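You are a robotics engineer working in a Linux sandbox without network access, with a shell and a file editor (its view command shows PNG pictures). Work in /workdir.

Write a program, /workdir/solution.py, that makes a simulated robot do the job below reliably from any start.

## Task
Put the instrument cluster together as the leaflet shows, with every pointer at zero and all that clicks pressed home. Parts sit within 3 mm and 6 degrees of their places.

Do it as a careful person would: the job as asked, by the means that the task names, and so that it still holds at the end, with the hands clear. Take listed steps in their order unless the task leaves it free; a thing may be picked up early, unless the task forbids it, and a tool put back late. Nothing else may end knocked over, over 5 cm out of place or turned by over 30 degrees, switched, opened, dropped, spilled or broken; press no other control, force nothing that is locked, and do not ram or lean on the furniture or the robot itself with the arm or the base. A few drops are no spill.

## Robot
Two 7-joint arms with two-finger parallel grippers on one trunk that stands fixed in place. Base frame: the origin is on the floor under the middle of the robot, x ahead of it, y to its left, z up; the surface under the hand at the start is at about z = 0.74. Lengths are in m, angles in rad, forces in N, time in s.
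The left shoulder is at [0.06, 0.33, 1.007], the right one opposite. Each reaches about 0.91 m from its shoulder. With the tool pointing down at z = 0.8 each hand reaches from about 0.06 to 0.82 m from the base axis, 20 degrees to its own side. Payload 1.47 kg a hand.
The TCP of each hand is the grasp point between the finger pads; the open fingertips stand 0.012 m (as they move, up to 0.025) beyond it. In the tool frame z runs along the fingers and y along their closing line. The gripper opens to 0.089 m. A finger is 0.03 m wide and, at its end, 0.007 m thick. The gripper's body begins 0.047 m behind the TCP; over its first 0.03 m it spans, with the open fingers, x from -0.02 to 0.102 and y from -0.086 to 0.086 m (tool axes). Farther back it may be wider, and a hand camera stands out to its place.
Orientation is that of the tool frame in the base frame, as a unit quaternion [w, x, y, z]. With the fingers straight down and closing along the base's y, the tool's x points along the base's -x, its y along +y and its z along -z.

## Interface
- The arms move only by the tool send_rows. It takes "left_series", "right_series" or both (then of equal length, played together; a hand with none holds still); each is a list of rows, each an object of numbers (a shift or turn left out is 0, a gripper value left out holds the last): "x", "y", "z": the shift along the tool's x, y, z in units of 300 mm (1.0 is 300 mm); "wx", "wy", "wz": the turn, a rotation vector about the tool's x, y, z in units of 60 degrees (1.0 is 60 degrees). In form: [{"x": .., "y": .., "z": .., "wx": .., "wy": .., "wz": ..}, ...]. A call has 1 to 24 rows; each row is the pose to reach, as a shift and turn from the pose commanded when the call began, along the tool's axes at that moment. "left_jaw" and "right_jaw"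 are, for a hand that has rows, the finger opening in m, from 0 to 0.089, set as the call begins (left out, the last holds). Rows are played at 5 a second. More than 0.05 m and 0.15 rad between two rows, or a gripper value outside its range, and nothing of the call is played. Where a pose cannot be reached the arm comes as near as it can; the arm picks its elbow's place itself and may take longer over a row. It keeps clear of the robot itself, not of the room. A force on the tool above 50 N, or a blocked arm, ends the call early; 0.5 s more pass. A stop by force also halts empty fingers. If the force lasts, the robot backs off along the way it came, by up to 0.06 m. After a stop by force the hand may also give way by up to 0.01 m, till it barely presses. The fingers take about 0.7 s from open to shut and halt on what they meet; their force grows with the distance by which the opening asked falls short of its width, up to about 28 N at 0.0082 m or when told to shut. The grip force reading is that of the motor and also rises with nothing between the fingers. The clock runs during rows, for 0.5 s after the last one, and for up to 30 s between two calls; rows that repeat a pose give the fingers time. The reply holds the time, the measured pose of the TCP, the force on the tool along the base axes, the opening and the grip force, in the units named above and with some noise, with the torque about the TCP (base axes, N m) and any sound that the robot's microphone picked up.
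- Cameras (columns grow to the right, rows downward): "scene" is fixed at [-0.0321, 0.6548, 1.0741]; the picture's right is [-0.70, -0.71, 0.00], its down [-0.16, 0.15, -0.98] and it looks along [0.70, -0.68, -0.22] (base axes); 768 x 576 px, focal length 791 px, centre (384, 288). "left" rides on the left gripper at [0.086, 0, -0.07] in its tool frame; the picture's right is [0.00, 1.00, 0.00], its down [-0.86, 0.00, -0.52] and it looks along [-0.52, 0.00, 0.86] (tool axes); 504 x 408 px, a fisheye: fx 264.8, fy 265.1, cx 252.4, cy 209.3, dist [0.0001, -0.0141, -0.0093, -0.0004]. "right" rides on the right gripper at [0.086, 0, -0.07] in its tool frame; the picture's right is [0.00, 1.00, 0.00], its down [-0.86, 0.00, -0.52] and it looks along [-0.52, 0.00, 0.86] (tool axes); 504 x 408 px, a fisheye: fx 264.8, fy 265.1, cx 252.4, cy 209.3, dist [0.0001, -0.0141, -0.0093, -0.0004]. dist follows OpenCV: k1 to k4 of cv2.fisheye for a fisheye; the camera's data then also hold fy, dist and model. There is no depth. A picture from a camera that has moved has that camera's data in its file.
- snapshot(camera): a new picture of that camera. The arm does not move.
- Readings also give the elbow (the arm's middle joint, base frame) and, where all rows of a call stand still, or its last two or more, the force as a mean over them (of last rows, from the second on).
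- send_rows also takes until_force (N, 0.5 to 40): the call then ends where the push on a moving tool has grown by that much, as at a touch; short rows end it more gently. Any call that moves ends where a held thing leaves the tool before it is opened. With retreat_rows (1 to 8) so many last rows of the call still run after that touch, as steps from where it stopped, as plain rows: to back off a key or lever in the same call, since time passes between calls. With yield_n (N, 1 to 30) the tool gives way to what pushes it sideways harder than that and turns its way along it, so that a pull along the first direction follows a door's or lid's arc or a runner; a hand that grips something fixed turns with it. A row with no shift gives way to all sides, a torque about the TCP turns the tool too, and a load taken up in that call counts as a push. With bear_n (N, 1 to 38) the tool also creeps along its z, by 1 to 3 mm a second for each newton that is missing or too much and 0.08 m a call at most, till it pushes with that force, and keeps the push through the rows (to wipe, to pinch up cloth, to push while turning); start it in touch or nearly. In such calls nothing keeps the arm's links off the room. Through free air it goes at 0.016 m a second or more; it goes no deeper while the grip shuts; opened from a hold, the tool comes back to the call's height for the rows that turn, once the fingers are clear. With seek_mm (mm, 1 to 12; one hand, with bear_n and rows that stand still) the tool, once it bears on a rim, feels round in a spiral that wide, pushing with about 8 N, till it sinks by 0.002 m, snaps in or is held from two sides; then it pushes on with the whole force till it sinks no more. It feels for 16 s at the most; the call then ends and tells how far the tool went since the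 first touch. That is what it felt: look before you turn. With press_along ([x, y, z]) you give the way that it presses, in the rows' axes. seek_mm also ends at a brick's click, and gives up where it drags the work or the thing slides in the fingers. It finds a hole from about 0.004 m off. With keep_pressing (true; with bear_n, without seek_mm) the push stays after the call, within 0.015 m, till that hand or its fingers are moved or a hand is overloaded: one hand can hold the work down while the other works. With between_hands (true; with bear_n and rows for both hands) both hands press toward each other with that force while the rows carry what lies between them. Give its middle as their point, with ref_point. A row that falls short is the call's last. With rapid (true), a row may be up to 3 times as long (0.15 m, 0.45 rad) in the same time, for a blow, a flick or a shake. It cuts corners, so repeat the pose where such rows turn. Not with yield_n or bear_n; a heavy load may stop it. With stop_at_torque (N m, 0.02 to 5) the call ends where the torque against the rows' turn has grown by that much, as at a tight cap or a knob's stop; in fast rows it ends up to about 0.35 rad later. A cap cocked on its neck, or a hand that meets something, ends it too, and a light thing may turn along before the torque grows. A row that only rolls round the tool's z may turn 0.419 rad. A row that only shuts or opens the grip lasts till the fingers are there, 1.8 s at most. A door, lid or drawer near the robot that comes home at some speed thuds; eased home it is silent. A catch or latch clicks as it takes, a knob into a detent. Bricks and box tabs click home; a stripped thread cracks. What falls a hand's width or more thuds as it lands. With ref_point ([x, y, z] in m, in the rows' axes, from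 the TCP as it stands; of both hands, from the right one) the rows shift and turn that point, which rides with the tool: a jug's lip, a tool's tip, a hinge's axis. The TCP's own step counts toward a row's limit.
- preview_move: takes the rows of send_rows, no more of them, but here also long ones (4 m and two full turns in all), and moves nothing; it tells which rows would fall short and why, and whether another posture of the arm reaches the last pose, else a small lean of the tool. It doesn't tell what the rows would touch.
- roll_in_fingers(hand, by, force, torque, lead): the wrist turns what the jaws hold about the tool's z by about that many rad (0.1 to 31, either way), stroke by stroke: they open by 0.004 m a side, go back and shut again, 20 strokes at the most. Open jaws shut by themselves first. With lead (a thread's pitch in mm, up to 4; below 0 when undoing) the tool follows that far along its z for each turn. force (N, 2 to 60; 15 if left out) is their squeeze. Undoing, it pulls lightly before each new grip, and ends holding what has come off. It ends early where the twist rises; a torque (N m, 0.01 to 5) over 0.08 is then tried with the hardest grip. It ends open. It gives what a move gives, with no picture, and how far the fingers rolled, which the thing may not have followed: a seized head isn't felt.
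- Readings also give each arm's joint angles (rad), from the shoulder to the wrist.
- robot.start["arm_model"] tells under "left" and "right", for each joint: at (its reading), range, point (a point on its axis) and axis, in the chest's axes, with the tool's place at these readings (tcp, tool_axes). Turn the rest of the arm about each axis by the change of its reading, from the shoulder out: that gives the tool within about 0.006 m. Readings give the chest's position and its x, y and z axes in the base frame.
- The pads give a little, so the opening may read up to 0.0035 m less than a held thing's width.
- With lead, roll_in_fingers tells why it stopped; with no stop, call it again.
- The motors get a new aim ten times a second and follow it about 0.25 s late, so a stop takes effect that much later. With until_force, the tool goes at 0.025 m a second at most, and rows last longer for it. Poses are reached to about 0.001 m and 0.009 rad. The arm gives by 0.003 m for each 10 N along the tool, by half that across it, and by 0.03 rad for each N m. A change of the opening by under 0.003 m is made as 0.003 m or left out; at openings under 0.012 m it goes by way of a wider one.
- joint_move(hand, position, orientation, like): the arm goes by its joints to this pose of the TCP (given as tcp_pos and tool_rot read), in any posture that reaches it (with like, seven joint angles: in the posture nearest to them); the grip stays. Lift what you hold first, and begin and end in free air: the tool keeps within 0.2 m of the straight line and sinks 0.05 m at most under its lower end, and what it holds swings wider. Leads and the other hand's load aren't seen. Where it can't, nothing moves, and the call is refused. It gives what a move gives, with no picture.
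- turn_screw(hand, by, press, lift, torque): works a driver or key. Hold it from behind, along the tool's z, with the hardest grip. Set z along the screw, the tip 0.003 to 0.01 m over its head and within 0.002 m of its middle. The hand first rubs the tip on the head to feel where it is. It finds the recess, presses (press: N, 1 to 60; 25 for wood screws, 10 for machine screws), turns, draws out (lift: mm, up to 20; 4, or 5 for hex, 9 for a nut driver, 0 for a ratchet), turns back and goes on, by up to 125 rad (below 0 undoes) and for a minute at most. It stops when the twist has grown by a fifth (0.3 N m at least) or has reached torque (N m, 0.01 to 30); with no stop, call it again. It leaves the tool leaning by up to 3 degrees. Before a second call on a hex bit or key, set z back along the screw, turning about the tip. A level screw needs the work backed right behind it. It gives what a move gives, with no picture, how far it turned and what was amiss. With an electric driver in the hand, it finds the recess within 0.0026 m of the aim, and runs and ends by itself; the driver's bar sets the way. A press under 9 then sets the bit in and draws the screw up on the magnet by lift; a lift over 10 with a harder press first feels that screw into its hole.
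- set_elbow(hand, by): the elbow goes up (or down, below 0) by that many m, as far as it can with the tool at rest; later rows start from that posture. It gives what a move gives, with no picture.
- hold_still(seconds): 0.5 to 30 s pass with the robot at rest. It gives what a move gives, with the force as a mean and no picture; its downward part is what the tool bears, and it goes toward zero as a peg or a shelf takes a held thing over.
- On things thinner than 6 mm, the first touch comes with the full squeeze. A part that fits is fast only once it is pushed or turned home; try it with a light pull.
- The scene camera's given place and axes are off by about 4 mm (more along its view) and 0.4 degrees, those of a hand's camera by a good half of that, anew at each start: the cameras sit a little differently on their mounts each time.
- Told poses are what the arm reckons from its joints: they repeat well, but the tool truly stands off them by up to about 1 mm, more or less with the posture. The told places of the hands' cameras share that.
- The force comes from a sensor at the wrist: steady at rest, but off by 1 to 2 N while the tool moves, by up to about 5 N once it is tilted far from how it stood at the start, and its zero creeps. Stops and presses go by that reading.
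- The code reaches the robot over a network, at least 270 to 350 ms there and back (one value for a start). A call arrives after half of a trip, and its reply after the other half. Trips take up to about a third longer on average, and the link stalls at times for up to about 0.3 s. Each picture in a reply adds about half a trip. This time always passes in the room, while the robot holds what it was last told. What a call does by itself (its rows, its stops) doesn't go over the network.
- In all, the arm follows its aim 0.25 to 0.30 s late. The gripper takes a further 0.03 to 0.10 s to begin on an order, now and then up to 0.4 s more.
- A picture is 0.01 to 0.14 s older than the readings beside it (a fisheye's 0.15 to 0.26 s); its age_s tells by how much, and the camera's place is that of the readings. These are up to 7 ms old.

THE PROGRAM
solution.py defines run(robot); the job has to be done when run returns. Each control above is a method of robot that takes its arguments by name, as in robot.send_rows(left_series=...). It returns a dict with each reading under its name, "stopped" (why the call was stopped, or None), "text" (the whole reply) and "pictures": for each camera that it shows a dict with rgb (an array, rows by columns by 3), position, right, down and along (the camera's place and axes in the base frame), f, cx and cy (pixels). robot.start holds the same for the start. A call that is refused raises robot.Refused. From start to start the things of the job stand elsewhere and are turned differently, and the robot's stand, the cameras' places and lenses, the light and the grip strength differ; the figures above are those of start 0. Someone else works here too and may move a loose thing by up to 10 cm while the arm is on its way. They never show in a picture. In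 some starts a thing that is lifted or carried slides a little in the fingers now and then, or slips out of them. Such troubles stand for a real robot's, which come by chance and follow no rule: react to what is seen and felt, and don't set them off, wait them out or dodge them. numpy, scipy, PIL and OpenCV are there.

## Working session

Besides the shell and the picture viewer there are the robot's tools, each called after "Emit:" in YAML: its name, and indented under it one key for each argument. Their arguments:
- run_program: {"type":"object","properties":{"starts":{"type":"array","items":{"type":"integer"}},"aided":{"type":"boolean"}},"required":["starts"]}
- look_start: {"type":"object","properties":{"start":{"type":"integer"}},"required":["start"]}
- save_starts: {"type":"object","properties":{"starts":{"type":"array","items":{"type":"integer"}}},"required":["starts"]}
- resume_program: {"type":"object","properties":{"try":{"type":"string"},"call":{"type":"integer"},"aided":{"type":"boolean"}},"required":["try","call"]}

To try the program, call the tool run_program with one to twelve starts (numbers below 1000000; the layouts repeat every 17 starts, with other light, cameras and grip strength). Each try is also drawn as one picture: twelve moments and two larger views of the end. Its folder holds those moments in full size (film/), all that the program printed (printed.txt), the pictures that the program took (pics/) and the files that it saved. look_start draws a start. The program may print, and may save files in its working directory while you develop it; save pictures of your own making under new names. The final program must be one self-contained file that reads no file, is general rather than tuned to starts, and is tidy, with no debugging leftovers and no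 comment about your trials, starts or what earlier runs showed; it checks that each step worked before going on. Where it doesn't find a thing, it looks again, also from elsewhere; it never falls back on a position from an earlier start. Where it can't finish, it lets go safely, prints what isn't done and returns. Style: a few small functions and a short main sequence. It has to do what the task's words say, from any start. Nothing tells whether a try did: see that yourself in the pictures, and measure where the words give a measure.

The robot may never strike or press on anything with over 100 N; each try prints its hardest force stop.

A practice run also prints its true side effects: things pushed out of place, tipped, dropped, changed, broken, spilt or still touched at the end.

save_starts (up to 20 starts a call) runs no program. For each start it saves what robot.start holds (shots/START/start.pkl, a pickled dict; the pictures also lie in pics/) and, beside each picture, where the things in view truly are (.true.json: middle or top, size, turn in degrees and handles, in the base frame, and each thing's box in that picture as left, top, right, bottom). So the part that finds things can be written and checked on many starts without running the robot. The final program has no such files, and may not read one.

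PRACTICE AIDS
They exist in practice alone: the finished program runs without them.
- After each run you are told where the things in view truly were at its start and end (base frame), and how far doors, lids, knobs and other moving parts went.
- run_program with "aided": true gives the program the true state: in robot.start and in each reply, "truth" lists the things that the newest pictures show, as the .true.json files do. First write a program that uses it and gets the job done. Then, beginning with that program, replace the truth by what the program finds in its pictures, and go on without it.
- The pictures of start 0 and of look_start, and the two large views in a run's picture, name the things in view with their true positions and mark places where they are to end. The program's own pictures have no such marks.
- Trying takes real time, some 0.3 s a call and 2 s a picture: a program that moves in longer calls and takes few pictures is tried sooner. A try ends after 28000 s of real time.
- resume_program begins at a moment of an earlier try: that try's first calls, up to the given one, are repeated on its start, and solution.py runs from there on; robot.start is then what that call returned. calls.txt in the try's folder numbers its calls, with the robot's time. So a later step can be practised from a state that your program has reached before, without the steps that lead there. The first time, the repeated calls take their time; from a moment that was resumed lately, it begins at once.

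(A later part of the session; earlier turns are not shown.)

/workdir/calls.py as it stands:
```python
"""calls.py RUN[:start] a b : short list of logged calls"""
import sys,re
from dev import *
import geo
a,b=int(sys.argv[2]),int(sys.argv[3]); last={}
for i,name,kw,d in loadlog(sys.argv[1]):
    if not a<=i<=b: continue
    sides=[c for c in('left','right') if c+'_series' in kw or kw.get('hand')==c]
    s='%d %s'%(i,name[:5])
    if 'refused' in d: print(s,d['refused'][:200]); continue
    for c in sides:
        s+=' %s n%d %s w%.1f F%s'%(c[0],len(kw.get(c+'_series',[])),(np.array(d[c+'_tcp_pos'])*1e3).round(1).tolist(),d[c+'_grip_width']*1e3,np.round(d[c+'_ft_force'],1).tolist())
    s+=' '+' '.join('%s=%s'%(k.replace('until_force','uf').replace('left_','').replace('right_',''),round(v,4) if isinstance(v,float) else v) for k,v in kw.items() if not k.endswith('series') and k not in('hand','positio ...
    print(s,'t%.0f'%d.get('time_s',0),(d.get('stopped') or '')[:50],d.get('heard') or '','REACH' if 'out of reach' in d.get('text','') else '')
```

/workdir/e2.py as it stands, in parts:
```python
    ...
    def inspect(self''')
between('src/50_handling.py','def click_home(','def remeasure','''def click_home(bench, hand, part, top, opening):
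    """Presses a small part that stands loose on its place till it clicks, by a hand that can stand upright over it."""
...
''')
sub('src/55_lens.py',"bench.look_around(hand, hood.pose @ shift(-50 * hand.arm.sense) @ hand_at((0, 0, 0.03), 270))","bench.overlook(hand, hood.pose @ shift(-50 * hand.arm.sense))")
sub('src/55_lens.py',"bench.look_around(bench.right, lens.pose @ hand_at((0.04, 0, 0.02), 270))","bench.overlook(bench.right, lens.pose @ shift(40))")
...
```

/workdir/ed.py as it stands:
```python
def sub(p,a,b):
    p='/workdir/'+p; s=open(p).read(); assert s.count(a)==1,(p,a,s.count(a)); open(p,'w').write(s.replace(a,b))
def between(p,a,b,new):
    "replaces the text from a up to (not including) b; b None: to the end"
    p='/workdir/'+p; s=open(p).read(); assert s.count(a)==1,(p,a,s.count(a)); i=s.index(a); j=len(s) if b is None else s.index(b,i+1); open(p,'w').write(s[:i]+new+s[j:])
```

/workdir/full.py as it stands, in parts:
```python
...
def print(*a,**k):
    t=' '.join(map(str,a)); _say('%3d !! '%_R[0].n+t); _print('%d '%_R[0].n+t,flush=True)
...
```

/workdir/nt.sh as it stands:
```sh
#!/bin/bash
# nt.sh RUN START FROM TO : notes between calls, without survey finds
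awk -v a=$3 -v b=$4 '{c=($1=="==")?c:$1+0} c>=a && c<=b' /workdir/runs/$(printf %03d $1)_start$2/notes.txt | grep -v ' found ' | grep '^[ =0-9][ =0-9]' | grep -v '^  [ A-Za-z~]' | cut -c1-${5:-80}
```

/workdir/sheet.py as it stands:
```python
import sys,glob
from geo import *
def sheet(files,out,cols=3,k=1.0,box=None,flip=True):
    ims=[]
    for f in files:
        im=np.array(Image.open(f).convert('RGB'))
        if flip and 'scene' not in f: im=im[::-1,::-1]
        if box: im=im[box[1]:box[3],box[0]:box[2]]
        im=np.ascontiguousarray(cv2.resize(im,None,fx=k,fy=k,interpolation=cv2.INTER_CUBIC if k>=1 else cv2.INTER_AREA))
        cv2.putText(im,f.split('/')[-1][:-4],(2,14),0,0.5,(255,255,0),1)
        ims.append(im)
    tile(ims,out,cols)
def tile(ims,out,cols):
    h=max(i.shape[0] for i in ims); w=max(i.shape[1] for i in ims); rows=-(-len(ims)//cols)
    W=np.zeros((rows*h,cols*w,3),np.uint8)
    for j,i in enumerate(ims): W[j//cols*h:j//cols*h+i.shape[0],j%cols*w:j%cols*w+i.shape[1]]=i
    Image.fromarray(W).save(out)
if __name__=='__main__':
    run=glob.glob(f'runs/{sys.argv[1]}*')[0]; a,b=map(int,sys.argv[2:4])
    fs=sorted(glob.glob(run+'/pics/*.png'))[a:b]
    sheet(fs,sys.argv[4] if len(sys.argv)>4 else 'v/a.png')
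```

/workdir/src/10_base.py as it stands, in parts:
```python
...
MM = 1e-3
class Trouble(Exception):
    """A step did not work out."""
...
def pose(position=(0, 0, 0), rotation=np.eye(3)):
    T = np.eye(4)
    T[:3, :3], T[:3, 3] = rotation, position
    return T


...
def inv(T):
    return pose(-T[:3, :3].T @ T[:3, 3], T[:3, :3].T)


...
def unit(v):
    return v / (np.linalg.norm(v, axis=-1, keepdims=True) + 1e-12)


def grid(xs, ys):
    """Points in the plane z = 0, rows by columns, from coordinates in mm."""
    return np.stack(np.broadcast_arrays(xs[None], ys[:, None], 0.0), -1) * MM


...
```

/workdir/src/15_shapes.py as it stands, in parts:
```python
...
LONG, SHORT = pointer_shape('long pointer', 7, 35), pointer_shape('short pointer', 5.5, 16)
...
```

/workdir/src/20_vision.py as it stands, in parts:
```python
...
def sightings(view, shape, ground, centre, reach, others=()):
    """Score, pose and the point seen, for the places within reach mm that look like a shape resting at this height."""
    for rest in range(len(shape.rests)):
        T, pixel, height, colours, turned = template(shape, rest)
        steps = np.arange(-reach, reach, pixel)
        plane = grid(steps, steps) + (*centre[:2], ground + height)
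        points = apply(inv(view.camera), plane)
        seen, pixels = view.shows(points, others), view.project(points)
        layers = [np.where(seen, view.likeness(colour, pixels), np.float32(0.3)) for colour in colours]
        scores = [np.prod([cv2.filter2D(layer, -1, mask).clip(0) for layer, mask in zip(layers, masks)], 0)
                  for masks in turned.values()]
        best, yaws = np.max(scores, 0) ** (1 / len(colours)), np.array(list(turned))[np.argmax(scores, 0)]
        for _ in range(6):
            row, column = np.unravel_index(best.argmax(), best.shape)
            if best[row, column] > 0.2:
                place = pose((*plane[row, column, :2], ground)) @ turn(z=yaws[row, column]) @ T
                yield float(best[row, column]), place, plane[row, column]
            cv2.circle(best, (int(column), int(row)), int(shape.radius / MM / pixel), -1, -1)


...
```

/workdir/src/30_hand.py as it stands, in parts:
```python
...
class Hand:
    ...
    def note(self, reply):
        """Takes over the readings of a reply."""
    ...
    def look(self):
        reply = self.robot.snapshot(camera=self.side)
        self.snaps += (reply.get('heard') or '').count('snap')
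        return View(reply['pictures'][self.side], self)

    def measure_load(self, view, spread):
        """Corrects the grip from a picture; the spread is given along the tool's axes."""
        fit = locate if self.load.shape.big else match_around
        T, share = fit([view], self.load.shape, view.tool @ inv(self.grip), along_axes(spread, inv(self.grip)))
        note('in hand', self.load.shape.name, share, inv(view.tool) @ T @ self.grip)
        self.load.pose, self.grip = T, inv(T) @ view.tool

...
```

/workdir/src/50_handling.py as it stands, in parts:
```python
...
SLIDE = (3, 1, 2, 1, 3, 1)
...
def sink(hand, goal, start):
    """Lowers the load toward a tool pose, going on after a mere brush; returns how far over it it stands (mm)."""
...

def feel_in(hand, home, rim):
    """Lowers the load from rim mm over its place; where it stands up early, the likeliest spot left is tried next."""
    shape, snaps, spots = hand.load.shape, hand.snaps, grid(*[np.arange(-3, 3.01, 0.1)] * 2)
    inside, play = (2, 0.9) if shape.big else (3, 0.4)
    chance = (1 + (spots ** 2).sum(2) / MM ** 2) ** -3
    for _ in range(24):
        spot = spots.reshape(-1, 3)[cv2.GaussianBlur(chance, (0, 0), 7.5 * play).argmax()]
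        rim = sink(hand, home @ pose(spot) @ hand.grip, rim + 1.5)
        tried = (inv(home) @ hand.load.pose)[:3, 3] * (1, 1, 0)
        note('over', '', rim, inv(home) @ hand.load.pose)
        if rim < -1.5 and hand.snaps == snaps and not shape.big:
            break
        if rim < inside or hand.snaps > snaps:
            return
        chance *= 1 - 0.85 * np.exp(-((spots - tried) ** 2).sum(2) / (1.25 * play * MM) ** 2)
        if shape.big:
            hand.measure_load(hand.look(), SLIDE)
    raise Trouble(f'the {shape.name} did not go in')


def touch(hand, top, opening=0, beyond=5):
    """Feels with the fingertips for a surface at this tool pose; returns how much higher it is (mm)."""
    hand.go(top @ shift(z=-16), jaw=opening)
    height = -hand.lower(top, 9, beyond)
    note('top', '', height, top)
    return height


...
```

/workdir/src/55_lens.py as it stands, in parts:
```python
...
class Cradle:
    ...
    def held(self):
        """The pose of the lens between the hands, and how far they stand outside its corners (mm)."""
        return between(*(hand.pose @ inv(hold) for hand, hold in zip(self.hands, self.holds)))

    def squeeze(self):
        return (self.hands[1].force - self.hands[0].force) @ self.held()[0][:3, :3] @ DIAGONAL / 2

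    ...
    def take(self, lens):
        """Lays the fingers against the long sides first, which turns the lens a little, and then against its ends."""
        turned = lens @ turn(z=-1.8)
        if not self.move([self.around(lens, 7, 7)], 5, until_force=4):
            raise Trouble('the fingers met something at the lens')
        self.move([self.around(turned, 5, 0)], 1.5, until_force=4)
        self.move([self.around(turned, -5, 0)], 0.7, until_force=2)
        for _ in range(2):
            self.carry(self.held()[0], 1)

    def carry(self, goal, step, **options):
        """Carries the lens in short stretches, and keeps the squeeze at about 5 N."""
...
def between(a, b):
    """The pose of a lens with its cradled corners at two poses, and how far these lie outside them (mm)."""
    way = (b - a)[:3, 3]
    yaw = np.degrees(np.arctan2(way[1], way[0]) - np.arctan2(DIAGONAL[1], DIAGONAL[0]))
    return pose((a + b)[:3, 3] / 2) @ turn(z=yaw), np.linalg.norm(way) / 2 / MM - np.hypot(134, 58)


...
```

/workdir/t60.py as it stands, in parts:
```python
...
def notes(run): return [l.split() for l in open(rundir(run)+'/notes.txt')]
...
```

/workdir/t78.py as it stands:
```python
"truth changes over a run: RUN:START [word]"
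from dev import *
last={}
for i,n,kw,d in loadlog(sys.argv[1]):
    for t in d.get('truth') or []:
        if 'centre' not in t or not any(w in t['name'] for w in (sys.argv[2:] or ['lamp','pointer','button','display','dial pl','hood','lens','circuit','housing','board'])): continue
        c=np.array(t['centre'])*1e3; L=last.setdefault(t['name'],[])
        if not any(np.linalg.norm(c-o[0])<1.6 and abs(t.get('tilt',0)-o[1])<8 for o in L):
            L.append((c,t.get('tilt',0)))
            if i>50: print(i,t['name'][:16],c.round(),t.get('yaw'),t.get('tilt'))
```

```bash
cd /workdir && cat > t81.py <<'E'
import glob,collections,numpy as np
D=collections.defaultdict(list); N=collections.defaultdict(list)
for d in sorted(glob.glob('runs/03[013]_*')):
    seq=[]; step=None
    for l in open(d+'/notes.txt'):
        w=l.split()
        if w[0]=='==': step=w[1]; seq=[]
        if w[1:2]==['over']:
            seq.append(list(map(float,w[2:6])))
        elif w[1:2]!=['on'] and seq:
            s=np.array(seq); seq=[]; N[step].append(len(s))
            if s[-1,0]<3:
                for r in s[:-1]: D[step].append((np.hypot(*(r[1:3]-s[-1,1:3])),r[0]))
            if len(s)>3: print(d[5:],step,len(s),s[-1])
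for k,v in N.items(): print(k,sorted(collections.Counter(v).items()))
for k,v in D.items():
    v=np.array(v); print(k)
    for a in np.arange(0,3,.3):
        m=(v[:,0]>=a)&(v[:,0]<a+.3)
        if m.any(): print('  %.1f'%a,np.sort(v[m,1]).tolist())
E
python3 t81.py; python3 calls.py 33:55 512 545
```

```text
030_start29 lamp 24 [6.2 0.7 0.  6.2]
030_start52 lamp 24 [ 4.1 -0.2  1.7  4.1]
031_start49 pointer 4 [1.9 0.5 0.2 1.9]
033_start55 pointer 5 [1.2 0.4 0.5 1.2]
033_start55 pointer 24 [ 5.3 -0.7  0.5  5.3]
033_start55 pointer 22 [ 1.   1.2 -0.5  1. ]
033_start61 lamp 4 [ 2.6 -0.6 -0.7  2.6]
033_start76 pointer 8 [1.2 0.9 0.2 1.2]
033_start86 pointer 5 [ 1.3  0.5 -0.3  1.3]
circuit [(1, 36)]
display [(1, 36)]
lamp [(1, 136), (2, 3), (4, 1), (24, 2)]
dial [(1, 34)]
pointer [(1, 109), (2, 14), (3, 4), (4, 1), (5, 2), (8, 1), (22, 1), (24, 1)]
hood [(1, 33)]
button [(1, 32)]
lamp
  0.0 [8.3]
  0.3 [3.6]
  0.6 [3.3]
  0.9 [4.0, 4.1, 4.2]
pointer
  0.0 [3.1, 4.4]
  0.3 [3.1, 3.1, 3.2, 3.2, 3.2, 3.2, 3.3, 3.4, 3.4, 3.4, 3.5, 3.5, 3.6, 3.6, 3.8, 4.0]
  0.6 [3.1, 3.3, 3.3, 3.3, 3.3, 3.5, 3.5, 3.5, 3.5, 3.8, 3.8, 4.2, 4.4, 4.7]
  0.9 [3.9, 4.0, 4.1, 4.1, 4.1, 4.1, 4.2]
  1.2 [3.2, 3.8, 3.9, 4.1, 4.2, 4.3, 4.4, 4.5, 4.6, 5.8]
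  1.5 [4.3, 4.5, 5.5]
  1.8 [4.8, 4.9, 5.3]
  2.1 [5.4, 5.4, 5.4]
  2.4 [5.3]
512 snaps camera=left t0   
513 send_ l n8 [549.0, 121.6, 817.7] w10.9 F[-0.2, -0.2, 0.2] uf=4 t906   
514 send_ l n3 [549.1, 121.6, 814.0] w10.9 F[-0.3, 0.1, 0.4] uf=4 t907   
515 send_ l n5 [550.3, 121.9, 813.1] w10.9 F[-0.6, 0.3, 0.4] uf=1.5 t909 stopped in row 3 (left hand): the force on the too  
516 send_ l n3 [552.3, 122.9, 817.1] w10.9 F[-0.5, 0.0, 0.4] uf=4 t910   
517 send_ l n2 [553.9, 123.6, 815.2] w10.9 F[-0.6, -0.3, 0.4] uf=4 t911   
518 send_ l n7 [553.2, 123.8, 811.8] w10.9 F[-0.9, 0.0, 0.6] uf=2.0 t913 stopped in row 4 (left hand): the force on the too  
519 send_ l n5 [553.3, 123.9, 811.9] w10.9 F[-0.2, -0.1, 0.2] uf=2 t914 stopped in row 3 (left hand): the force on the too  
520 send_ l n3 [553.9, 122.6, 816.8] w10.9 F[-0.3, 0.0, 0.1] uf=4 t916   
521 send_ l n3 [553.3, 123.7, 813.0] w10.9 F[-0.5, -0.2, 0.3] uf=4 t917   
522 send_ l n6 [553.4, 123.5, 812.2] w10.9 F[-0.5, 0.1, 0.4] uf=2.0 t918 stopped in row 3 (left hand): the force on the too  
523 send_ l n5 [553.3, 123.5, 812.1] w10.9 F[-0.3, 0.3, 0.2] uf=2 t920 stopped in row 3 (left hand): the force on the too  
524 send_ l n3 [553.3, 122.9, 816.8] w10.9 F[-0.4, -0.1, 0.3] uf=4 t921   
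525 send_ l n3 [553.5, 122.8, 813.8] w10.9 F[-0.5, 0.1, 0.5] uf=4 t923   
526 send_ l n6 [553.4, 123.1, 812.6] w10.9 F[-0.6, 0.1, 0.6] uf=2.0 t924 stopped in row 3 (left hand): the force on the too  
527 send_ l n6 [553.4, 123.1, 812.5] w10.9 F[-0.6, 0.4, 0.4] uf=2 t926 stopped in row 3 (left hand): the force on the too  
528 send_ l n3 [554.7, 123.4, 816.8] w10.9 F[-0.5, -0.1, 0.3] uf=4 t927   
529 send_ l n2 [553.5, 122.9, 814.3] w10.9 F[-0.4, -0.3, 0.2] uf=4 t928   
530 send_ l n6 [553.4, 122.8, 812.5] w10.9 F[-0.4, 0.0, 0.1] uf=2.0 t930 stopped in row 3 (left hand): the force on the too  
531 send_ l n5 [553.3, 122.9, 812.3] w10.9 F[-0.4, 0.0, 0.0] uf=2 t931 stopped in row 2 (left hand): the force on the too  
532 send_ l n3 [554.7, 123.7, 817.2] w10.9 F[-0.3, -0.1, 0.0] uf=4 t932   
533 send_ l n3 [553.4, 123.1, 813.7] w10.9 F[-0.4, -0.3, 0.3] uf=4 t934   
534 send_ l n6 [553.5, 122.8, 813.0] w10.9 F[-0.4, -0.2, 0.7] uf=2.0 t935 stopped in row 3 (left hand): the force on the too  
535 send_ l n6 [553.7, 122.8, 813.2] w10.9 F[-0.2, -0.1, 0.1] uf=2 t936 stopped in row 2 (left hand): the force on the too  
536 send_ l n3 [554.4, 123.4, 817.6] w10.9 F[-0.4, -0.1, -0.3] uf=4 t938   
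537 send_ l n2 [553.3, 123.0, 814.4] w10.9 F[-0.3, -0.3, 0.1] uf=4 t939   
538 send_ l n6 [554.0, 123.6, 812.8] w10.9 F[-1.2, 0.2, 0.7] uf=2.0 t940 stopped in row 3 (left hand): the force on the too  
539 send_ l n6 [553.9, 123.6, 812.7] w10.9 F[-0.4, 0.1, 0.1] uf=2 t942 stopped in row 2 (left hand): the force on the too  
540 send_ l n3 [552.4, 123.4, 817.5] w10.9 F[-0.4, 0.0, 0.1] uf=4 t943   
541 send_ l n3 [552.6, 123.4, 814.1] w10.9 F[0.0, -0.4, 0.0] uf=4 t945   
542 send_ l n6 [552.9, 123.4, 811.3] w10.9 F[-0.6, -0.1, 0.4] uf=2.0 t946 stopped in row 4 (left hand): the force on the too  
543 send_ l n5 [552.8, 123.5, 811.2] w10.9 F[-0.6, 0.3, 0.5] uf=2 t948 stopped in row 3 (left hand): the force on the too  
544 send_ l n3 [552.9, 122.5, 816.3] w10.9 F[-0.3, -0.1, 0.1] uf=4 t949   
545 send_ l n3 [553.0, 122.9, 812.3] w10.9 F[-0.2, 0.1, 0.5] uf=4 t951   
```

```bash
cd /workdir && cat > t82.py <<'E'
from dev import *
rng=np.random.default_rng(0); spots=grid(*[np.arange(-3,3.01,.1)]*2)/MM
def trial(c,floor,sig,bias,slope):
    chance=(1+(spots**2).sum(2))**-3; play=.4
    for k in range(24):
        spot=spots.reshape(-1,3)[cv2.GaussianBlur(chance,(0,0),7.5*play).argmax()]
        tried=spot+np.r_[rng.normal(0,.3,2),0]; d=np.linalg.norm(tried[:2]-c)
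        if d<.45: return k+1
        h=min(3+slope*d,5.5)+rng.normal(0,.25)+bias
        o=np.linalg.norm(spots-tried,axis=2)
        chance*=1-.85*np.exp(-(o/(1.25*play))**2)
        if floor: chance*=floor+np.exp(-((np.minimum(3+o,5.5)-h)/sig)**2)
    return 30
for r in (.6,1.0,1.5,2.2):
  for slope in (1.1,9):
    s='r%.1f s%.0f'%(r,slope)
    for floor,sig in ((0,0),(.3,.7),(.1,.7),(.1,1),(.03,1),(.03,1.3)):
        n=[trial(r*unit(rng.normal(size=2)),floor,sig,rng.normal(0,.45),slope) for _ in range(150)]
        s+=' | %.1f %2d%%'%(np.mean(n),100*np.mean(np.array(n)>24))
    print(s)
E
OMP_NUM_THREADS=1 python3 t82.py; ./nt.sh 33 65 356 566 | grep -v 'plan None' | head -50; grep -c 'plan None' runs/033_start65/notes.txt
```

```text
r0.6 s1 | 3.5  0% | 3.4  0% | 4.4  4% | 3.9  2% | 4.0  2% | 3.4  0%
r0.6 s9 | 3.3  0% | 9.8 19% | 13.7 34% | 13.3 30% | 13.5 32% | 13.8 35%
r1.0 s1 | 9.9  2% | 7.7  7% | 7.6  6% | 6.9  2% | 7.2  4% | 6.4  1%
r1.0 s9 | 10.4  2% | 21.4 63% | 22.0 62% | 20.4 55% | 19.5 50% | 17.7 46%
r1.5 s1 | 21.7 38% | 10.3 10% | 9.1 10% | 8.6  2% | 8.3  2% | 9.2  0%
r1.5 s9 | 21.7 35% | 25.4 76% | 26.3 80% | 23.3 69% | 24.8 74% | 22.3 61%
r2.2 s1 | 29.9 98% | 11.5 10% | 10.3  8% | 10.9  6% | 10.0  6% | 11.0  3%
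r2.2 s9 | 29.9 98% | 24.7 68% | 24.1 71% | 24.5 70% | 24.8 71% | 23.9 68%
442 plan left 5.25 794.7 254.8 795.6 0.2 170.1
442 plan left 5.25 794.7 254.8 795.6 0.2 170.1
448 inspect dial plate 0.92 752.6 255 766 -89.9 0.1
448 plan left 5.25 794.5 255.1 796.1 0.1 170
450 still dial plate 0.89 0.2 0 0.2 0 0 0.1
518 plan left 5.31 694.2 231.2 775.1 -60.8 180
518 plan left 5.31 694.2 231.2 775.1 -60.8 180
524 inspect lamp 0.75 704.8 216.9 752.4 16.4 90
524 plan left 2.98 704.7 234.6 774.8 -83.8 180
528 still lamp 0.76 0.8 0 0.5 0 -1.7 0
544 hand-over lamp 0.76 0.7 2 -0.7 0 0 0
553 plan right 2.92 576.4 -101.1 787.7 -109.9 180
556 in hand lamp 0.44 -0.1 0 0.1 0 0 0
556 remeasure circuit board 0.70 -0.1 -0.2 -0.7 0 0 -0.3
559 touch lamp 0.94 580.5 -102.9 788.7 -110 179.9
562 over  1.30 0.3 0.4 1.3 -0.1 0.1 -0.3
564 pressed lamp 1.00 0 1 0 0.1 -0.3 0.3
== dial plate (call 566, cpu 404)
566 plan left 1.25 595 489.6 785.9 89.8 179.6
22
```

```bash
cd /workdir && for d in runs/03[13]_*; do echo -n "${d:5} "; grep ' carry ' $d/notes.txt | head -7 | awk '{printf "%s/%s ", $3,$4}'; grep 'lens down' $d/notes.txt | awk '{printf " down %s %s %s yaw %s", $5,$6,$7,$10}';  grep -A3 '== catches' $d/notes.txt | grep ' top ' | awk '{printf " top %s", $3}'; echo; done; python3 calls.py 33:65 875 893
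```

```text
031_start33 
031_start39 -0.2/0.41 -0.3/2.18 -0.4/3.78 -0.5/4.14 -0.6/4.07 -0.4/4.45 -0.5/4.60  down 0 0.3 5.5 yaw -0.4 top 2.55
031_start44 0.0/0.40 -0.4/1.91 -0.5/4.19 -0.5/3.25 -0.5/3.74 -0.7/4.19 -0.5/4.13  down 0.4 0.1 2 yaw 0 top 1.92
031_start46 0.1/0.65 -0.1/2.32 -0.2/3.79 -0.5/3.72 -0.5/4.47 -0.3/4.35 -0.2/4.03  down -0.3 0.6 1.5 yaw -0.2 top 2.80
031_start47 -0.6/0.74 -0.8/2.21 -0.8/3.97 -0.8/4.18 -0.7/3.97 -0.7/4.76 -0.8/4.60  down 0 0 1.9 yaw -0.2 top 2.66
031_start49 -0.2/0.68 -0.3/2.58 -0.3/3.39 -0.6/3.86 -0.5/4.44 -0.5/4.71 -0.3/4.72  down 0.2 0.3 2.2 yaw -0.2 top 2.69
031_start51 
031_start53 0.3/1.09 0.1/2.63 -0.2/4.29 -0.1/4.49 -0.2/5.07 -0.2/3.73 -0.4/3.58  down -0.6 0.1 2.2 yaw -0.2 top 2.60
031_start54 0.6/-0.17 0.5/1.82 0.3/3.37 0.3/3.64 0.3/3.89 0.4/4.52 0.1/5.38  down 0.2 0 6 yaw -0.1 top 2.37
031_start57 -0.7/0.09 -0.7/2.01 -0.8/4.31 -1.0/3.62 -0.9/4.70 -0.8/4.45 -0.8/5.20  down 0.4 0 1.7 yaw 0 top 1.93
031_start59 0.0/0.21 -0.2/1.91 -0.1/3.35 -0.3/4.30 -0.4/4.70 -0.2/3.93 -0.3/4.99  down 0.2 0.5 1.6 yaw -0.1 top 2.18
031_start69 0.0/0.75 -0.3/2.22 -0.0/3.92 -0.1/3.77 -0.3/4.43 -0.1/4.57 -0.1/4.88  down 0.4 0.1 2.5 yaw 0 top 2.19
033_start50 -0.2/0.81 -0.4/2.58 -0.4/3.43 -0.5/4.62 -0.5/4.42 -0.5/4.39 -0.5/4.43  down -0.1 -0.1 3.8 yaw 0 top 2.49
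033_start55 -0.1/1.34 -0.2/3.02 -0.3/4.07 -0.4/4.19 -0.3/4.55 -0.3/3.95 -0.4/4.45  down 0.6 0 2.3 yaw 0 top 2.42
033_start58 -0.2/0.06 -0.4/2.72 -0.5/3.61 -0.8/3.97 -0.5/4.73 -0.6/3.82 -0.6/4.45  down -0.3 0.2 5.7 yaw 0 top 2.34
033_start60 0.3/0.52 -0.1/2.13 -0.2/3.03 -0.3/4.29 -0.3/5.15 0.0/4.25 -0.0/4.46  down 0.4 0.1 3.9 yaw 0 top 1.88
033_start61 -0.1/0.49 -0.4/2.32 -0.4/3.13 -0.5/3.63 -0.3/4.10 -0.5/4.01 -0.5/3.79  down -0.3 0.1 1.3 yaw -0.2 top 1.74
033_start62 -0.1/0.14 -0.2/1.00 -0.4/3.50 -0.5/3.37 -0.4/3.95 -0.7/4.22 -0.6/4.70  down 0.6 0.5 7.4 yaw 0 top 2.83
033_start65 1.8/0.40 0.8/0.29 0.2/1.34 -1.1/0.04 -1.8/0.20 -3.3/0.34 -4.1/0.23  down 0.6 0.3 8.4 yaw -0.2 top 2.17
033_start68 -0.7/0.73 -1.1/2.32 -1.2/3.42 -1.3/4.00 -1.1/4.48 -1.0/4.97 -1.1/4.18  down -0.5 0.1 0.8 yaw 0.2 top 1.24
033_start70 -0.0/0.49 -0.3/2.55 -0.3/3.49 -0.5/4.07 -0.3/4.28 -0.5/4.18 -0.2/4.35  down -0.2 0.3 1.3 yaw 0.1 top 1.85
033_start71 0.4/-0.57 0.4/-0.46 0.0/2.17 -0.1/3.17 -0.2/3.91 -0.3/4.14 -0.1/4.97  down 0.4 0.6 1.8 yaw -0.1 top 2.30
033_start76 -0.1/1.19 -0.3/3.41 -0.4/4.38 -0.2/3.59 -0.4/4.53 -0.4/4.45 -0.6/4.62  down -0.6 0.2 1.1 yaw -0.2 top 1.72
033_start86 0.4/0.56 -0.2/1.81 -0.3/2.62 -0.3/4.33 -0.2/4.51 -0.0/4.61 -0.3/4.70  down -0.3 0 5.1 yaw -0.1 top 2.18
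875 send_ l n3 [619.5, -250.8, 814.4] w23.6 F[0.4, 0.3, 0.8]  t1561   
876 send_ r n1 [687.2, -459.7, 874.9] w24.0 F[0.1, -0.3, -0.3] jaw=0.024 t1562   
877 joint r n0 [811.1, -502.2, 874.8] w24.0 F[0.0, -0.5, -0.4]  t1564   
878 send_ r n4 [824.9, -505.3, 818.2] w24.0 F[0.3, -0.1, -0.2]  t1566   
879 send_ l n5 [659.8, -232.4, 807.8] w23.6 F[0.2, 0.5, 0.5] jaw=0.024 t1568   
880 send_ l n8 [659.2, -231.7, 776.5] w23.6 F[0.1, 0.7, 1.1] r n8 [826.2, -505.6, 788.3] w24.0 F[-0.1, -0.2, -0.2] uf=4 t1570   
881 send_ l n10 [671.0, -230.6, 776.8] w23.6 F[0.3, 0.3, 0.7] r n10 [814.0, -506.7, 788.6] w24.4 F[0.9, 0.0, 0.6] uf=4 t1573   
882 send_ l n16 [670.7, -233.6, 776.8] w23.6 F[0.1, 0.6, 0.9] r n16 [812.9, -503.7, 788.3] w24.0 F[0.1, -0.3, 0.1] uf=2 t1576 stopped in row 7 (left hand): the force on the too  
883 send_ l n2 [672.3, -234.0, 778.1] w23.6 F[0.2, 0.6, 1.0] r n2 [812.8, -502.8, 788.3] w24.0 F[0.1, -0.1, 0.1]  t1577   
884 send_ l n3 [672.2, -234.7, 776.7] w23.6 F[0.1, 1.5, 1.0] r n3 [812.8, -502.3, 789.9] w24.4 F[0.1, -1.5, 0.8]  t1578   
885 send_ l n7 [672.8, -235.4, 792.4] w23.6 F[0.3, 0.3, 0.7] r n7 [812.0, -500.6, 803.2] w24.0 F[-0.1, 0.0, -0.1]  t1580   
886 send_ l n7 [672.9, -236.9, 832.6] w23.6 F[0.5, 0.4, 0.7] r n7 [811.7, -500.7, 843.5] w24.0 F[0.4, -0.1, -0.2]  t1583   
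887 send_ l n6 [654.1, -188.1, 832.3] w23.6 F[0.3, 0.4, 0.7] r n6 [788.6, -451.0, 844.3] w24.0 F[0.2, -0.4, 0.4]  t1585   
888 send_ l n6 [634.1, -138.8, 832.6] w23.6 F[0.4, 0.3, 0.8] r n6 [766.5, -400.9, 843.6] w24.0 F[0.2, -0.3, -0.2]  t1587   
889 send_ l n3 [634.2, -139.3, 875.7] w23.6 F[0.4, 0.4, 0.7]  t1588   
890 send_ r n2 [767.0, -401.0, 875.1] w24.0 F[0.3, 0.0, 0.0]  t1590   
891 joint r n0 [393.0, -499.9, 944.7] w24.0 F[0.2, -0.2, 0.1]  t1593   
892 send_ r n2 [393.4, -500.0, 944.6] w24.0 F[0.2, -0.1, 0.2]  t1594   
893 joint l n0 [393.3, 500.5, 944.7] w23.6 F[0.3, 0.4, 0.5]  t1596   
```

```bash
cd /workdir && python3 calls.py 33:68 320 337; python3 t78.py 33:68 lamp | awk '$1>=319 && $1<=425'; python3 calls.py 31:51 172 186;  python3 t78.py 31:51 lamp | awk '$1>=172 && $1<=200'; python3 calls.py 31:59 326 340; python3 t78.py 31:59 lamp | awk '$1>=326 && $1<=350'
```

```text
320 send_ l n7 [739.4, 154.2, 795.4] w26.2 F[-0.6, -0.3, 0.3] jaw=0.0262 t616   
321 snaps camera=left t0   
322 send_ l n5 [739.6, 153.6, 784.6] w26.2 F[-0.6, -0.2, 0.1] uf=4 t619   
323 send_ l n2 [740.0, 153.6, 782.0] w26.2 F[-0.9, -0.6, 0.2] uf=4 t620   
324 send_ l n9 [739.4, 154.7, 768.5] w26.2 F[-0.6, -0.5, 0.1] uf=4 t623   
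325 send_ l n2 [739.5, 154.7, 768.6] w19.8 F[-0.6, -0.5, 0.3] jaw=0.0 t624   
326 send_ l n3 [739.5, 153.9, 788.2] w19.8 F[-0.8, -0.6, -0.2]  t626   
327 send_ l n3 [739.2, 155.4, 873.5] w19.8 F[-0.4, -0.6, -0.7]  t628   
328 joint l n0 [440.2, 163.7, 874.7] w14.1 F[-0.6, -0.5, 0.1]  t632   
329 send_ l n2 [440.3, 163.6, 874.7] w14.1 F[-0.6, -0.4, 0.2]  t633   
330 send_ r n2 [393.4, -499.7, 944.6] w16.7 F[-0.6, -0.4, -0.7]  t634   
331 send_ l n5 [440.6, 164.3, 815.5] w14.1 F[-0.4, -0.6, 0.0]  t637   
332 send_ l n19 [440.6, 163.4, 774.7] w14.1 F[-1.0, -0.5, 0.3] uf=2 t641 stopped in row 17 (left hand): the force on the to  
333 send_ l n2 [440.6, 163.4, 774.7] w22.8 F[-0.9, -0.6, -0.1] jaw=0.0221 t642   
334 send_ l n5 [439.7, 163.6, 825.2] w22.8 F[-1.1, -0.7, 0.3]  t644   
335 send_ l n2 [439.6, 163.2, 874.0] w22.8 F[-1.1, -0.5, -0.2]  t646   
336 joint l n0 [392.9, 500.0, 944.5] w22.8 F[-0.2, -1.0, 0.0]  t650   
337 send_ l n2 [393.1, 500.0, 944.5] w22.8 F[-0.1, -1.0, 0.0]  t652   
325 blue dial lamp [728. 156. 746.] -29.0 99
326 blue dial lamp [728. 155. 766.] -29.0 99
327 blue dial lamp [728. 157. 851.] -29.0 99
328 blue dial lamp [442. 156. 855.] 15.0 109
331 blue dial lamp [442. 157. 796.] 15.0 109
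332 blue dial lamp [442. 156. 755.] 15.0 109
333 blue dial lamp [439. 158. 754.] -1.0 90
374 blue dial lamp [448.  91. 754.] -132.0 90
425 blue dial lamp [448.  92. 756.] -134.0 87
172 send_ l n7 [738.6, 201.6, 794.7] w25.2 F[-0.2, 0.0, -0.3] jaw=0.0256 t329   
173 snaps camera=left t0   
174 send_ l n5 [739.3, 201.1, 784.4] w25.2 F[-0.2, 0.0, -0.1] uf=4 t331   
175 send_ l n3 [739.0, 201.0, 780.9] w25.2 F[-0.1, 0.0, -0.2] uf=4 t333   
176 send_ l n8 [739.4, 201.0, 766.8] w25.2 F[-0.1, 0.0, -0.2] uf=4 t335   
177 send_ l n2 [739.5, 200.9, 767.2] w18.7 F[-0.3, 0.0, 0.1] jaw=0.0 t337   
178 send_ l n3 [739.2, 200.9, 786.8] w18.7 F[-0.2, -0.2, -0.5]  t338   
179 send_ l n3 [739.2, 201.0, 874.7] w18.7 F[-0.3, 0.0, -0.1]  t341   
180 joint l n0 [460.4, 83.5, 874.4] w18.7 F[0.0, -0.1, -0.3]  t344   
181 send_ l n4 [460.4, 83.5, 815.3] w18.7 F[-0.2, 0.1, -0.2]  t346   
182 send_ l n19 [461.2, 83.3, 775.3] w14.0 F[-0.1, 0.3, 0.2] uf=2 t351 stopped in row 16 (left hand): the force on the to  
183 send_ l n4 [461.9, 83.5, 875.1] w14.0 F[0.1, -0.1, -0.3]  t352   
184 send_ r n2 [393.4, -499.4, 944.6] w38.7 F[-0.1, -0.1, 0.1]  t354   
185 send_ l n5 [460.0, 83.5, 814.5] w14.0 F[-0.2, -0.2, -0.2]  t356   
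186 send_ l n19 [461.0, 83.4, 774.9] w14.0 F[0.0, 0.0, 0.0] uf=2 t360 stopped in row 16 (left hand): the force on the to  
178 blue dial lamp [729. 202. 766.] 92.0 90
179 blue dial lamp [729. 202. 853.] 118.0 90
180 blue dial lamp [466.  92. 853.] 23.0 90
181 blue dial lamp [466.  92. 794.] -10.0 90
182 blue dial lamp [465.  90. 754.] -2.0 91
183 blue dial lamp [465.  90. 854.] -2.0 91
185 blue dial lamp [464.  90. 793.] -2.0 91
326 send_ r n6 [458.3, 295.9, 802.6] w20.8 F[-0.2, 0.6, -0.2] jaw=0.0211 t603   
327 snaps camera=right t0   
328 send_ r n5 [464.5, 295.9, 793.9] w20.8 F[0.4, 0.5, -0.3] uf=4 t605   
329 send_ r n3 [465.5, 295.0, 790.6] w20.8 F[0.0, -0.2, -0.3] uf=4 t607   
330 send_ r n9 [474.6, 293.6, 779.9] w20.8 F[0.0, 0.4, 0.2] uf=4 t610   
331 send_ r n2 [474.5, 293.6, 779.6] w14.4 F[0.1, 0.4, 0.0] jaw=0.0 t611   
332 send_ r n3 [473.9, 293.7, 799.0] w14.4 F[-0.1, 0.2, -0.4]  t613   
333 send_ r n2 [474.5, 293.5, 874.9] w14.4 F[0.0, 0.3, 0.0]  t615   
334 joint r n0 [521.0, 228.3, 854.4] w0.0 F[0.1, -0.1, 0.5]  t618 stopped (right hand): the held thing left the tool  
335 send_ l n2 [393.5, 499.6, 944.7] w59.6 F[0.5, -0.3, 0.2]  t619   
336 send_ r n2 [522.6, 227.3, 875.1] w0.0 F[0.1, 0.5, 0.0]  t621   
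337 joint r n0 [392.7, -500.2, 945.3] w0.0 F[0.3, 0.1, -0.3]  t624   
338 send_ r n2 [393.0, -499.9, 944.0] w0.0 F[0.1, 0.4, 0.0]  t625   
339 send_ r n6 [393.4, -399.9, 944.7] w88.8 F[0.2, 0.2, -0.1] jaw=0.089 t628   
340 snaps camera=right t0   
332 blue dial lamp [480. 293. 774.] -160.0 81
333 blue dial lamp [480. 292. 850.] -160.0 81
334 blue dial lamp [550. 282. 754.] -48.0 90
```

```bash
cd /workdir && python3 t74.py 33 | cut -c1-110; cat t74.py
```

```text
033 50 96 display l c51.57 ['481.1', '382.8', '779'] yaw -32.7 lean 0 -> ok q0.79 t90
033 50 162 lamp l c56.95 ['360.7', '149.1', '774.9'] yaw 5.3 lean 0 -> ok q0.75 t90
033 50 230 lamp l c59.74 ['696.5', '183.3', '766.9'] yaw -139.9 lean 0 -> ok q0.77 t90
033 55 298 lamp l c62.45 ['799.8', '327.8', '770.9'] yaw -57.4 lean 15 -> ok q0.67 t90
033 58 151 lamp l c57.38 ['413.4', '289.5', '775.4'] yaw -83.1 lean 0 -> ok q0.82 t90
   SNAG 033 58 325 snag lamp 9.90 0 0.2 0 0.2 0 0.3
033 58 334 lamp l c56.95 ['368.1', '82.6', '775.4'] yaw -87.7 lean 0 -> ok q0.80 t90
033 60 101 display l c52.81 ['449.3', '366.8', '771.4'] yaw -96.6 lean 0 -> ok q0.73 t90
033 60 167 lamp l c63.20 ['737.8', '131', '770.4'] yaw -4 lean 15 -> ok q0.78 t90
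033 60 236 lamp l c62.45 ['750.4', '40.8', '770.1'] yaw -19.6 lean 15 -> ok q0.74 t90
033 60 305 lamp l c72.52 ['737.8', '100.1', '770.4'] yaw -10 lean 15 -> ok q0.75 t90
033 60 370 lamp l c61.40 ['553.1', '85.8', '775.2'] yaw 95.4 lean 0 -> ok q0.75 t90
033 60 439 lamp l c56.95 ['430.6', '85.2', '775.3'] yaw -106.4 lean 0 -> ok q0.77 t90
033 61 118 lamp l c64.80 ['796.5', '243.1', '770.6'] yaw -10 lean 15 -> ok q0.83 t90
033 61 202 lamp l c68.23 ['796.9', '189.7', '770.7'] yaw -160 lean 15 -> ok q0.72 t90
033 61 270 lamp l c62.45 ['798.4', '328.5', '770.4'] yaw 26.2 lean 15 -> ok q0.75 t90
033 61 342 lamp l c63.20 ['644.5', '279.9', '775.7'] yaw 0 lean 0 -> ok q0.77 t90
033 62 298 lamp l c63.63 ['742.6', '122.5', '766.4'] yaw -116.6 lean 0 -> ok q0.78 t90
033 65 160 lamp l c56.95 ['512.6', '221.9', '774.8'] yaw 52.6 lean 0 -> ok q0.78 t90
033 65 229 lamp l c68.52 ['834.3', '54.7', '770.7'] yaw -7.7 lean 35 -> ok q0.74 t90
033 65 297 lamp l c71.92 ['862.8', '187.2', '771'] yaw 10.3 lean 35 -> ok q0.77 t90
033 68 157 lamp l c63.99 ['741.2', '204.3', '768.1'] yaw 10.3 lean 0 -> ok q0.45 t90
033 68 225 lamp l c61.65 ['744.1', '269.4', '768'] yaw -10 lean 0 -> ok q0.79 t90
033 68 321 lamp l c66.77 ['739.3', '153.7', '768'] yaw -9.7 lean 0 -> !! lamp: the lamp slipped
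033 68 421 lamp l c57.77 ['448.7', '92', '775.9'] yaw -50.8 lean 0 -> ok q0.77 t90
033 70 156 lamp l c56.95 ['427.7', '247.2', '767.2'] yaw -32.9 lean 0 -> ok q0.75 t90
033 70 226 lamp l c72.70 ['577.1', '306.7', '778.4'] yaw 0.1 lean 15 -> ok q0.76 t90
033 71 99 display l c52.25 ['405.4', '396.2', '778.7'] yaw 29.5 lean 0 -> ok q0.78 t90
033 71 243 lamp l c59.22 ['477.3', '192.9', '774.7'] yaw 17.1 lean 0 -> ok q0.76 t90
033 71 314 lamp l c57.90 ['531.5', '54.7', '774.6'] yaw -126.4 lean 0 -> ok q0.79 t90
033 71 380 lamp l c64.53 ['694.1', '232', '766.7'] yaw 19.9 lean 0 -> ok q0.76 t90
033 76 193 lamp l c61.69 ['366.7', '87', '776.5'] yaw -16.9 lean 0 -> ok q0.70 t90
033 76 333 lamp l c63.71 ['467', '305.2', '776.5'] yaw -36.7 lean 0 -> ok q0.32 t90
033 86 158 lamp l c57.95 ['554', '190.9', '775.4'] yaw -92.3 lean 0 -> ok q0.76 t90
033 86 226 lamp l c59.50 ['452.8', '252.1', '775.4'] yaw -128.6 lean 0 -> ok q0.78 t90
033 86 297 lamp l c56.95 ['412.4', '264.4', '775.5'] yaw -67.8 lean 0 -> ok q0.72 t90
033 86 373 lamp l c70.14 ['523.7', '295.1', '778.5'] yaw 0.2 lean 15 -> ok q0.77 t90
import glob,sys
for d in sorted(glob.glob('runs/0[23][0-9]_*')):
    if int(d[5:8])<int(sys.argv[1]): continue
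    L=[l.split() for l in open(d+'/notes.txt')]; s=''
    for k,w in enumerate(L):
        if w[1:2]==['still'] and L[k-1][1]=='plan' and float(L[k-1][3])>50:
            p=L[k-1]; nxt=''
            for j in range(k+1,len(L)):
                if L[j][1] in('snag','!!'): nxt=' '.join(L[j][1:7]); break
                if L[j][1] in('inspect',): nxt='ok q'+L[j][3]+' t'+L[j][-1]; break
            print(d[5:8],d.split('start')[1],w[0],w[2],p[2][0],'c'+p[3],p[4:7],'yaw',p[7],'lean',round(180-float(p[8])),'->',nxt)
        if w[1:2]==['snag']: print('   SNAG',d[5:8],d.split('start')[1],' '.join(w))
```

```bash
cd /workdir && cat > e_.py <<'E'
from ed import *
between('src/50_handling.py','def feel_in(','def touch(','''def feel_in(hand, home, rim):
    """Lowers the load from rim mm over its place; where it stands up early, the likeliest spot left is tried next."""
    shape, snaps, spots = hand.load.shape, hand.snaps, grid(*[np.arange(-3, 3.01, 0.1)] * 2)
    inside, play = (2, 0.9) if shape.big else (3, 0.4)
    chance, over = (1 + (spots ** 2).sum(2) / MM ** 2) ** -3, rim
    for _ in range(24):
        spot = spots.reshape(-1, 3)[cv2.GaussianBlur(chance, (0, 0), 7.5 * play).argmax()]
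        over = sink(hand, home @ pose(spot) @ hand.grip, over + 1.5)
        note('over', '', over, inv(home) @ hand.load.pose)
        if over < -1.5 and hand.snaps == snaps and not shape.big:
            break
        if over < inside or hand.snaps > snaps:
            return
        off = np.linalg.norm((spots - (inv(home) @ hand.load.pose)[:3, 3])[..., :2], axis=2) / MM
        chance *= 1 - 0.85 * np.exp(-(off / (1.25 * play)) ** 2)
        if shape in (LONG, SHORT):
            # A hub has a funnel: the farther it is off the spindle, the higher it stands.
            chance *= 0.03 + np.exp(-((np.minimum(inside + off, rim) - over) / 1.3) ** 2)
        if shape.big:
            hand.measure_load(hand.look(), SLIDE)
    raise Trouble(f'the {shape.name} did not go in')


''')
sub('src/55_lens.py',"""        for _ in range(2):
            self.carry(self.held()[0], 1)
""","""        for _ in range(6):
            self.carry(self.held()[0], 1)
            if self.squeeze() > 2.8:
                return
        raise Trouble('the lens is not between the hands')
""")
E
python3 e_.py; grep -H '!!' runs/02[6-9]_*/notes.txt runs/03[013]_*/notes.txt | grep -v 'cpu\|put together' | sed 's/runs.//; s/.notes.txt//' | cut -c1-110 | awk '{$2="";print}' | sort | uniq -c | head -90
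```

```text
      1 026_start0:189  lamp: the lamp left the fingers
      1 026_start0:387  lamp: no lamp is to be seen
      1 026_start0:478  lamp: no lamp is to be seen
      1 026_start0:531  lamp: it found no way there; nothing moved
      1 026_start0:535  Not done: lamp, dial plate, pointer, pointer, pointer, pointer, hood, lens, catches of the l
      1 026_start1:178  lamp: the fingers missed the lamp
      1 026_start1:223  lamp: the fingers missed the lamp
      1 026_start1:406  lamp: the lamp did not go in
      1 026_start1:531  lamp: the lamp did not go in
      1 026_start1:538  the arm did not get through
      1 026_start1:683  lamp: no lamp is to be seen
      1 026_start1:771  lamp: no lamp is to be seen
      1 026_start1:859  lamp: no lamp is to be seen
      1 026_start1:861  Not done: lamp, lamp, dial plate, pointer, pointer, pointer, pointer, hood, lens, catches of
      1 026_start2:150  lamp: it found no way there; nothing moved
      1 026_start2:309  lamp: there is no way in for the lamp
      1 026_start2:368  lamp: the lamp does not keep its place
      1 026_start2:423  lamp: the lamp does not keep its place
      1 026_start2:426  Not done: lamp, lamp, dial plate, pointer, pointer, pointer, pointer, hood, lens, catches of
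      1 026_start3:292  lamp: there is no way in for the lamp
      1 026_start3:326  lamp: the fingers missed the lamp
      1 026_start3:380  lamp: the lamp does not keep its place
      1 026_start3:383  Not done: lamp, dial plate, pointer, pointer, pointer, pointer, hood, lens, catches of the l
      1 026_start4:534  lens: a pose is out of reach
      1 026_start4:565  lens: a pose is out of reach
      1 026_start4:596  lens: a pose is out of reach
      1 026_start4:599  Not done: lens, catches of the lens, button
      1 026_start5:170  display: the display did not go in
      1 026_start5:258  display: the display could not be stood up
      1 026_start5:342  display: the display could not be stood up
      1 026_start5:345  Not done: display, lamp, lamp, lamp, lamp, dial plate, pointer, pointer, pointer, pointer, h
      1 026_start6:109  lamp: a pose is out of reach
      1 026_start6:126  lamp: a pose is out of reach
      1 026_start6:144  lamp: a pose is out of reach
      1 026_start6:147  Not done: lamp, lamp, lamp, lamp, dial plate, pointer, pointer, pointer, pointer, hood, lens
      1 026_start7:251  lamp: the fingers missed the lamp
      1 026_start7:294  lamp: there is no way in for the lamp
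      1 026_start7:381  lamp: the lamp does not keep its place
      1 026_start7:384  Not done: lamp, dial plate, pointer, pointer, pointer, pointer, hood, lens, catches of the l
      1 027_start0:224  lamp: the fingers missed the lamp
      1 027_start1:362  lamp: the fingers met something at the lamp
      1 027_start1:406  lamp: the fingers met something at the lamp
      1 027_start1:410  Not done: lamp, dial plate, pointer, pointer, pointer, pointer, hood, lens, catches of the l
      1 027_start2:363  lamp: there is no way in for the lamp
      1 027_start2:531  lamp: no lamp is to be seen
      1 027_start2:533  Not done: lamp, dial plate, pointer, pointer, pointer, pointer, hood, lens, catches of the l
      1 027_start3:402  lamp: there is no way in for the lamp
      1 027_start3:568  lamp: no lamp is to be seen
      1 027_start3:570  Not done: lamp, dial plate, pointer, pointer, pointer, pointer, hood, lens, catches of the l
      1 027_start5:320  lamp: the fingers met something at the lamp
      1 027_start6:355  lamp: there is no way in for the lamp
      1 027_start6:521  lamp: no lamp is to be seen
      1 027_start6:524  Not done: lamp, dial plate, pointer, pointer, pointer, pointer, hood, lens, catches of the l
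      1 027_start7:358  lamp: there is no way in for the lamp
      1 027_start7:526  lamp: no lamp is to be seen
      1 027_start7:530  Not done: lamp, dial plate, pointer, pointer, pointer, pointer, hood, lens, catches of the l
      1 028_start11:359  lamp: the lamp did not click
      1 028_start11:533  lamp: the lamp could not be taken
      1 028_start11:537  Not done: lamp, dial plate, pointer, pointer, pointer, pointer, hood, lens, catches of the
      1 028_start12:619  pointer: the short pointer did not go in
      1 028_start13:373  lamp: there is no way in for the lamp
      1 028_start13:424  lamp: there is no way in for the lamp
      1 028_start13:434  Not done: lamp, dial plate, pointer, pointer, pointer, pointer, hood, lens, catches of the
      1 028_start14:430  lamp: the dial plate cannot be reached
      1 028_start14:526  lamp: the dial plate cannot be reached
      1 028_start14:530  Not done: lamp, dial plate, pointer, pointer, pointer, pointer, hood, lens, catches of the
      1 028_start15:403  lamp: the lamp did not click
      1 028_start16:376  lamp: the lamp did not click
      1 028_start19:386  lamp: the lamp did not click
      1 028_start19:426  lamp: the lamp cannot be reached
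      1 028_start19:430  Not done: lamp, dial plate, pointer, pointer, pointer, pointer, hood, lens, catches of the
      1 028_start23:157  lamp: the lamp is no longer there
      1 028_start23:427  lamp: the lamp did not click
      1 028_start23:573  dial plate: the dial plate does not lie right
      1 028_start4:191  display: the display slipped
      1 028_start9:422  lamp: the lamp did not click
      1 028_start9:516  lamp: the lamp cannot be reached
      1 028_start9:520  Not done: lamp, dial plate, pointer, pointer, pointer, pointer, hood, lens, catches of the l
      1 029_start20:238  lamp: the lamp could not be taken
      1 029_start20:465  lamp: the lamp cannot be reached
      1 029_start20:505  lamp: the lamp cannot be reached
      1 029_start20:545  lamp: the lamp cannot be reached
      1 029_start20:549  Not done: lamp, dial plate, pointer, pointer, pointer, pointer, hood, lens, catches of the
      1 029_start24:  !! display: the display cannot be reached
      1 029_start24:138  display: the display cannot be reached
      1 029_start24:178  display: the display cannot be reached
      1 029_start24:182  Not done: display, lamp, lamp, lamp, lamp, dial plate, pointer, pointer, pointer, pointer,
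      1 029_start25:198  display: the display did not go in
      1 029_start28:701  button: the button did not click
      1 029_start28:839  button: no button is to be seen
```

```bash
cd /workdir && cat > t83.py <<'E'
"slides and slip-outs of held things: changes of the true pose relative to the tool while the fingers stay shut"
from dev import *
import collections
tot=collections.Counter()
for d in sorted(glob.glob('runs/028_*')+glob.glob('runs/029_*')+glob.glob('runs/03[013]_*')):
    f=open(d+'/log.pkl','rb'); s=''
    while True:
        try: i,name,kw,r=pickle.load(f)
        except EOFError: break
        st=r.get('stopped') or ''
        if 'held thing left' in st or 'thud' in (r.get('heard') or ''): s+=' [%d %s %s]'%(i,st[-30:],r.get('heard'))
    if s: print(d[5:],s)
E
OMP_NUM_THREADS=1 python3 t83.py
```

```text
028_start16  [620 d pose is now the measured one None]
029_start35  [126 d pose is now the measured one None]
030_start42  [346  thud]
031_start59  [334 d pose is now the measured one None]
```

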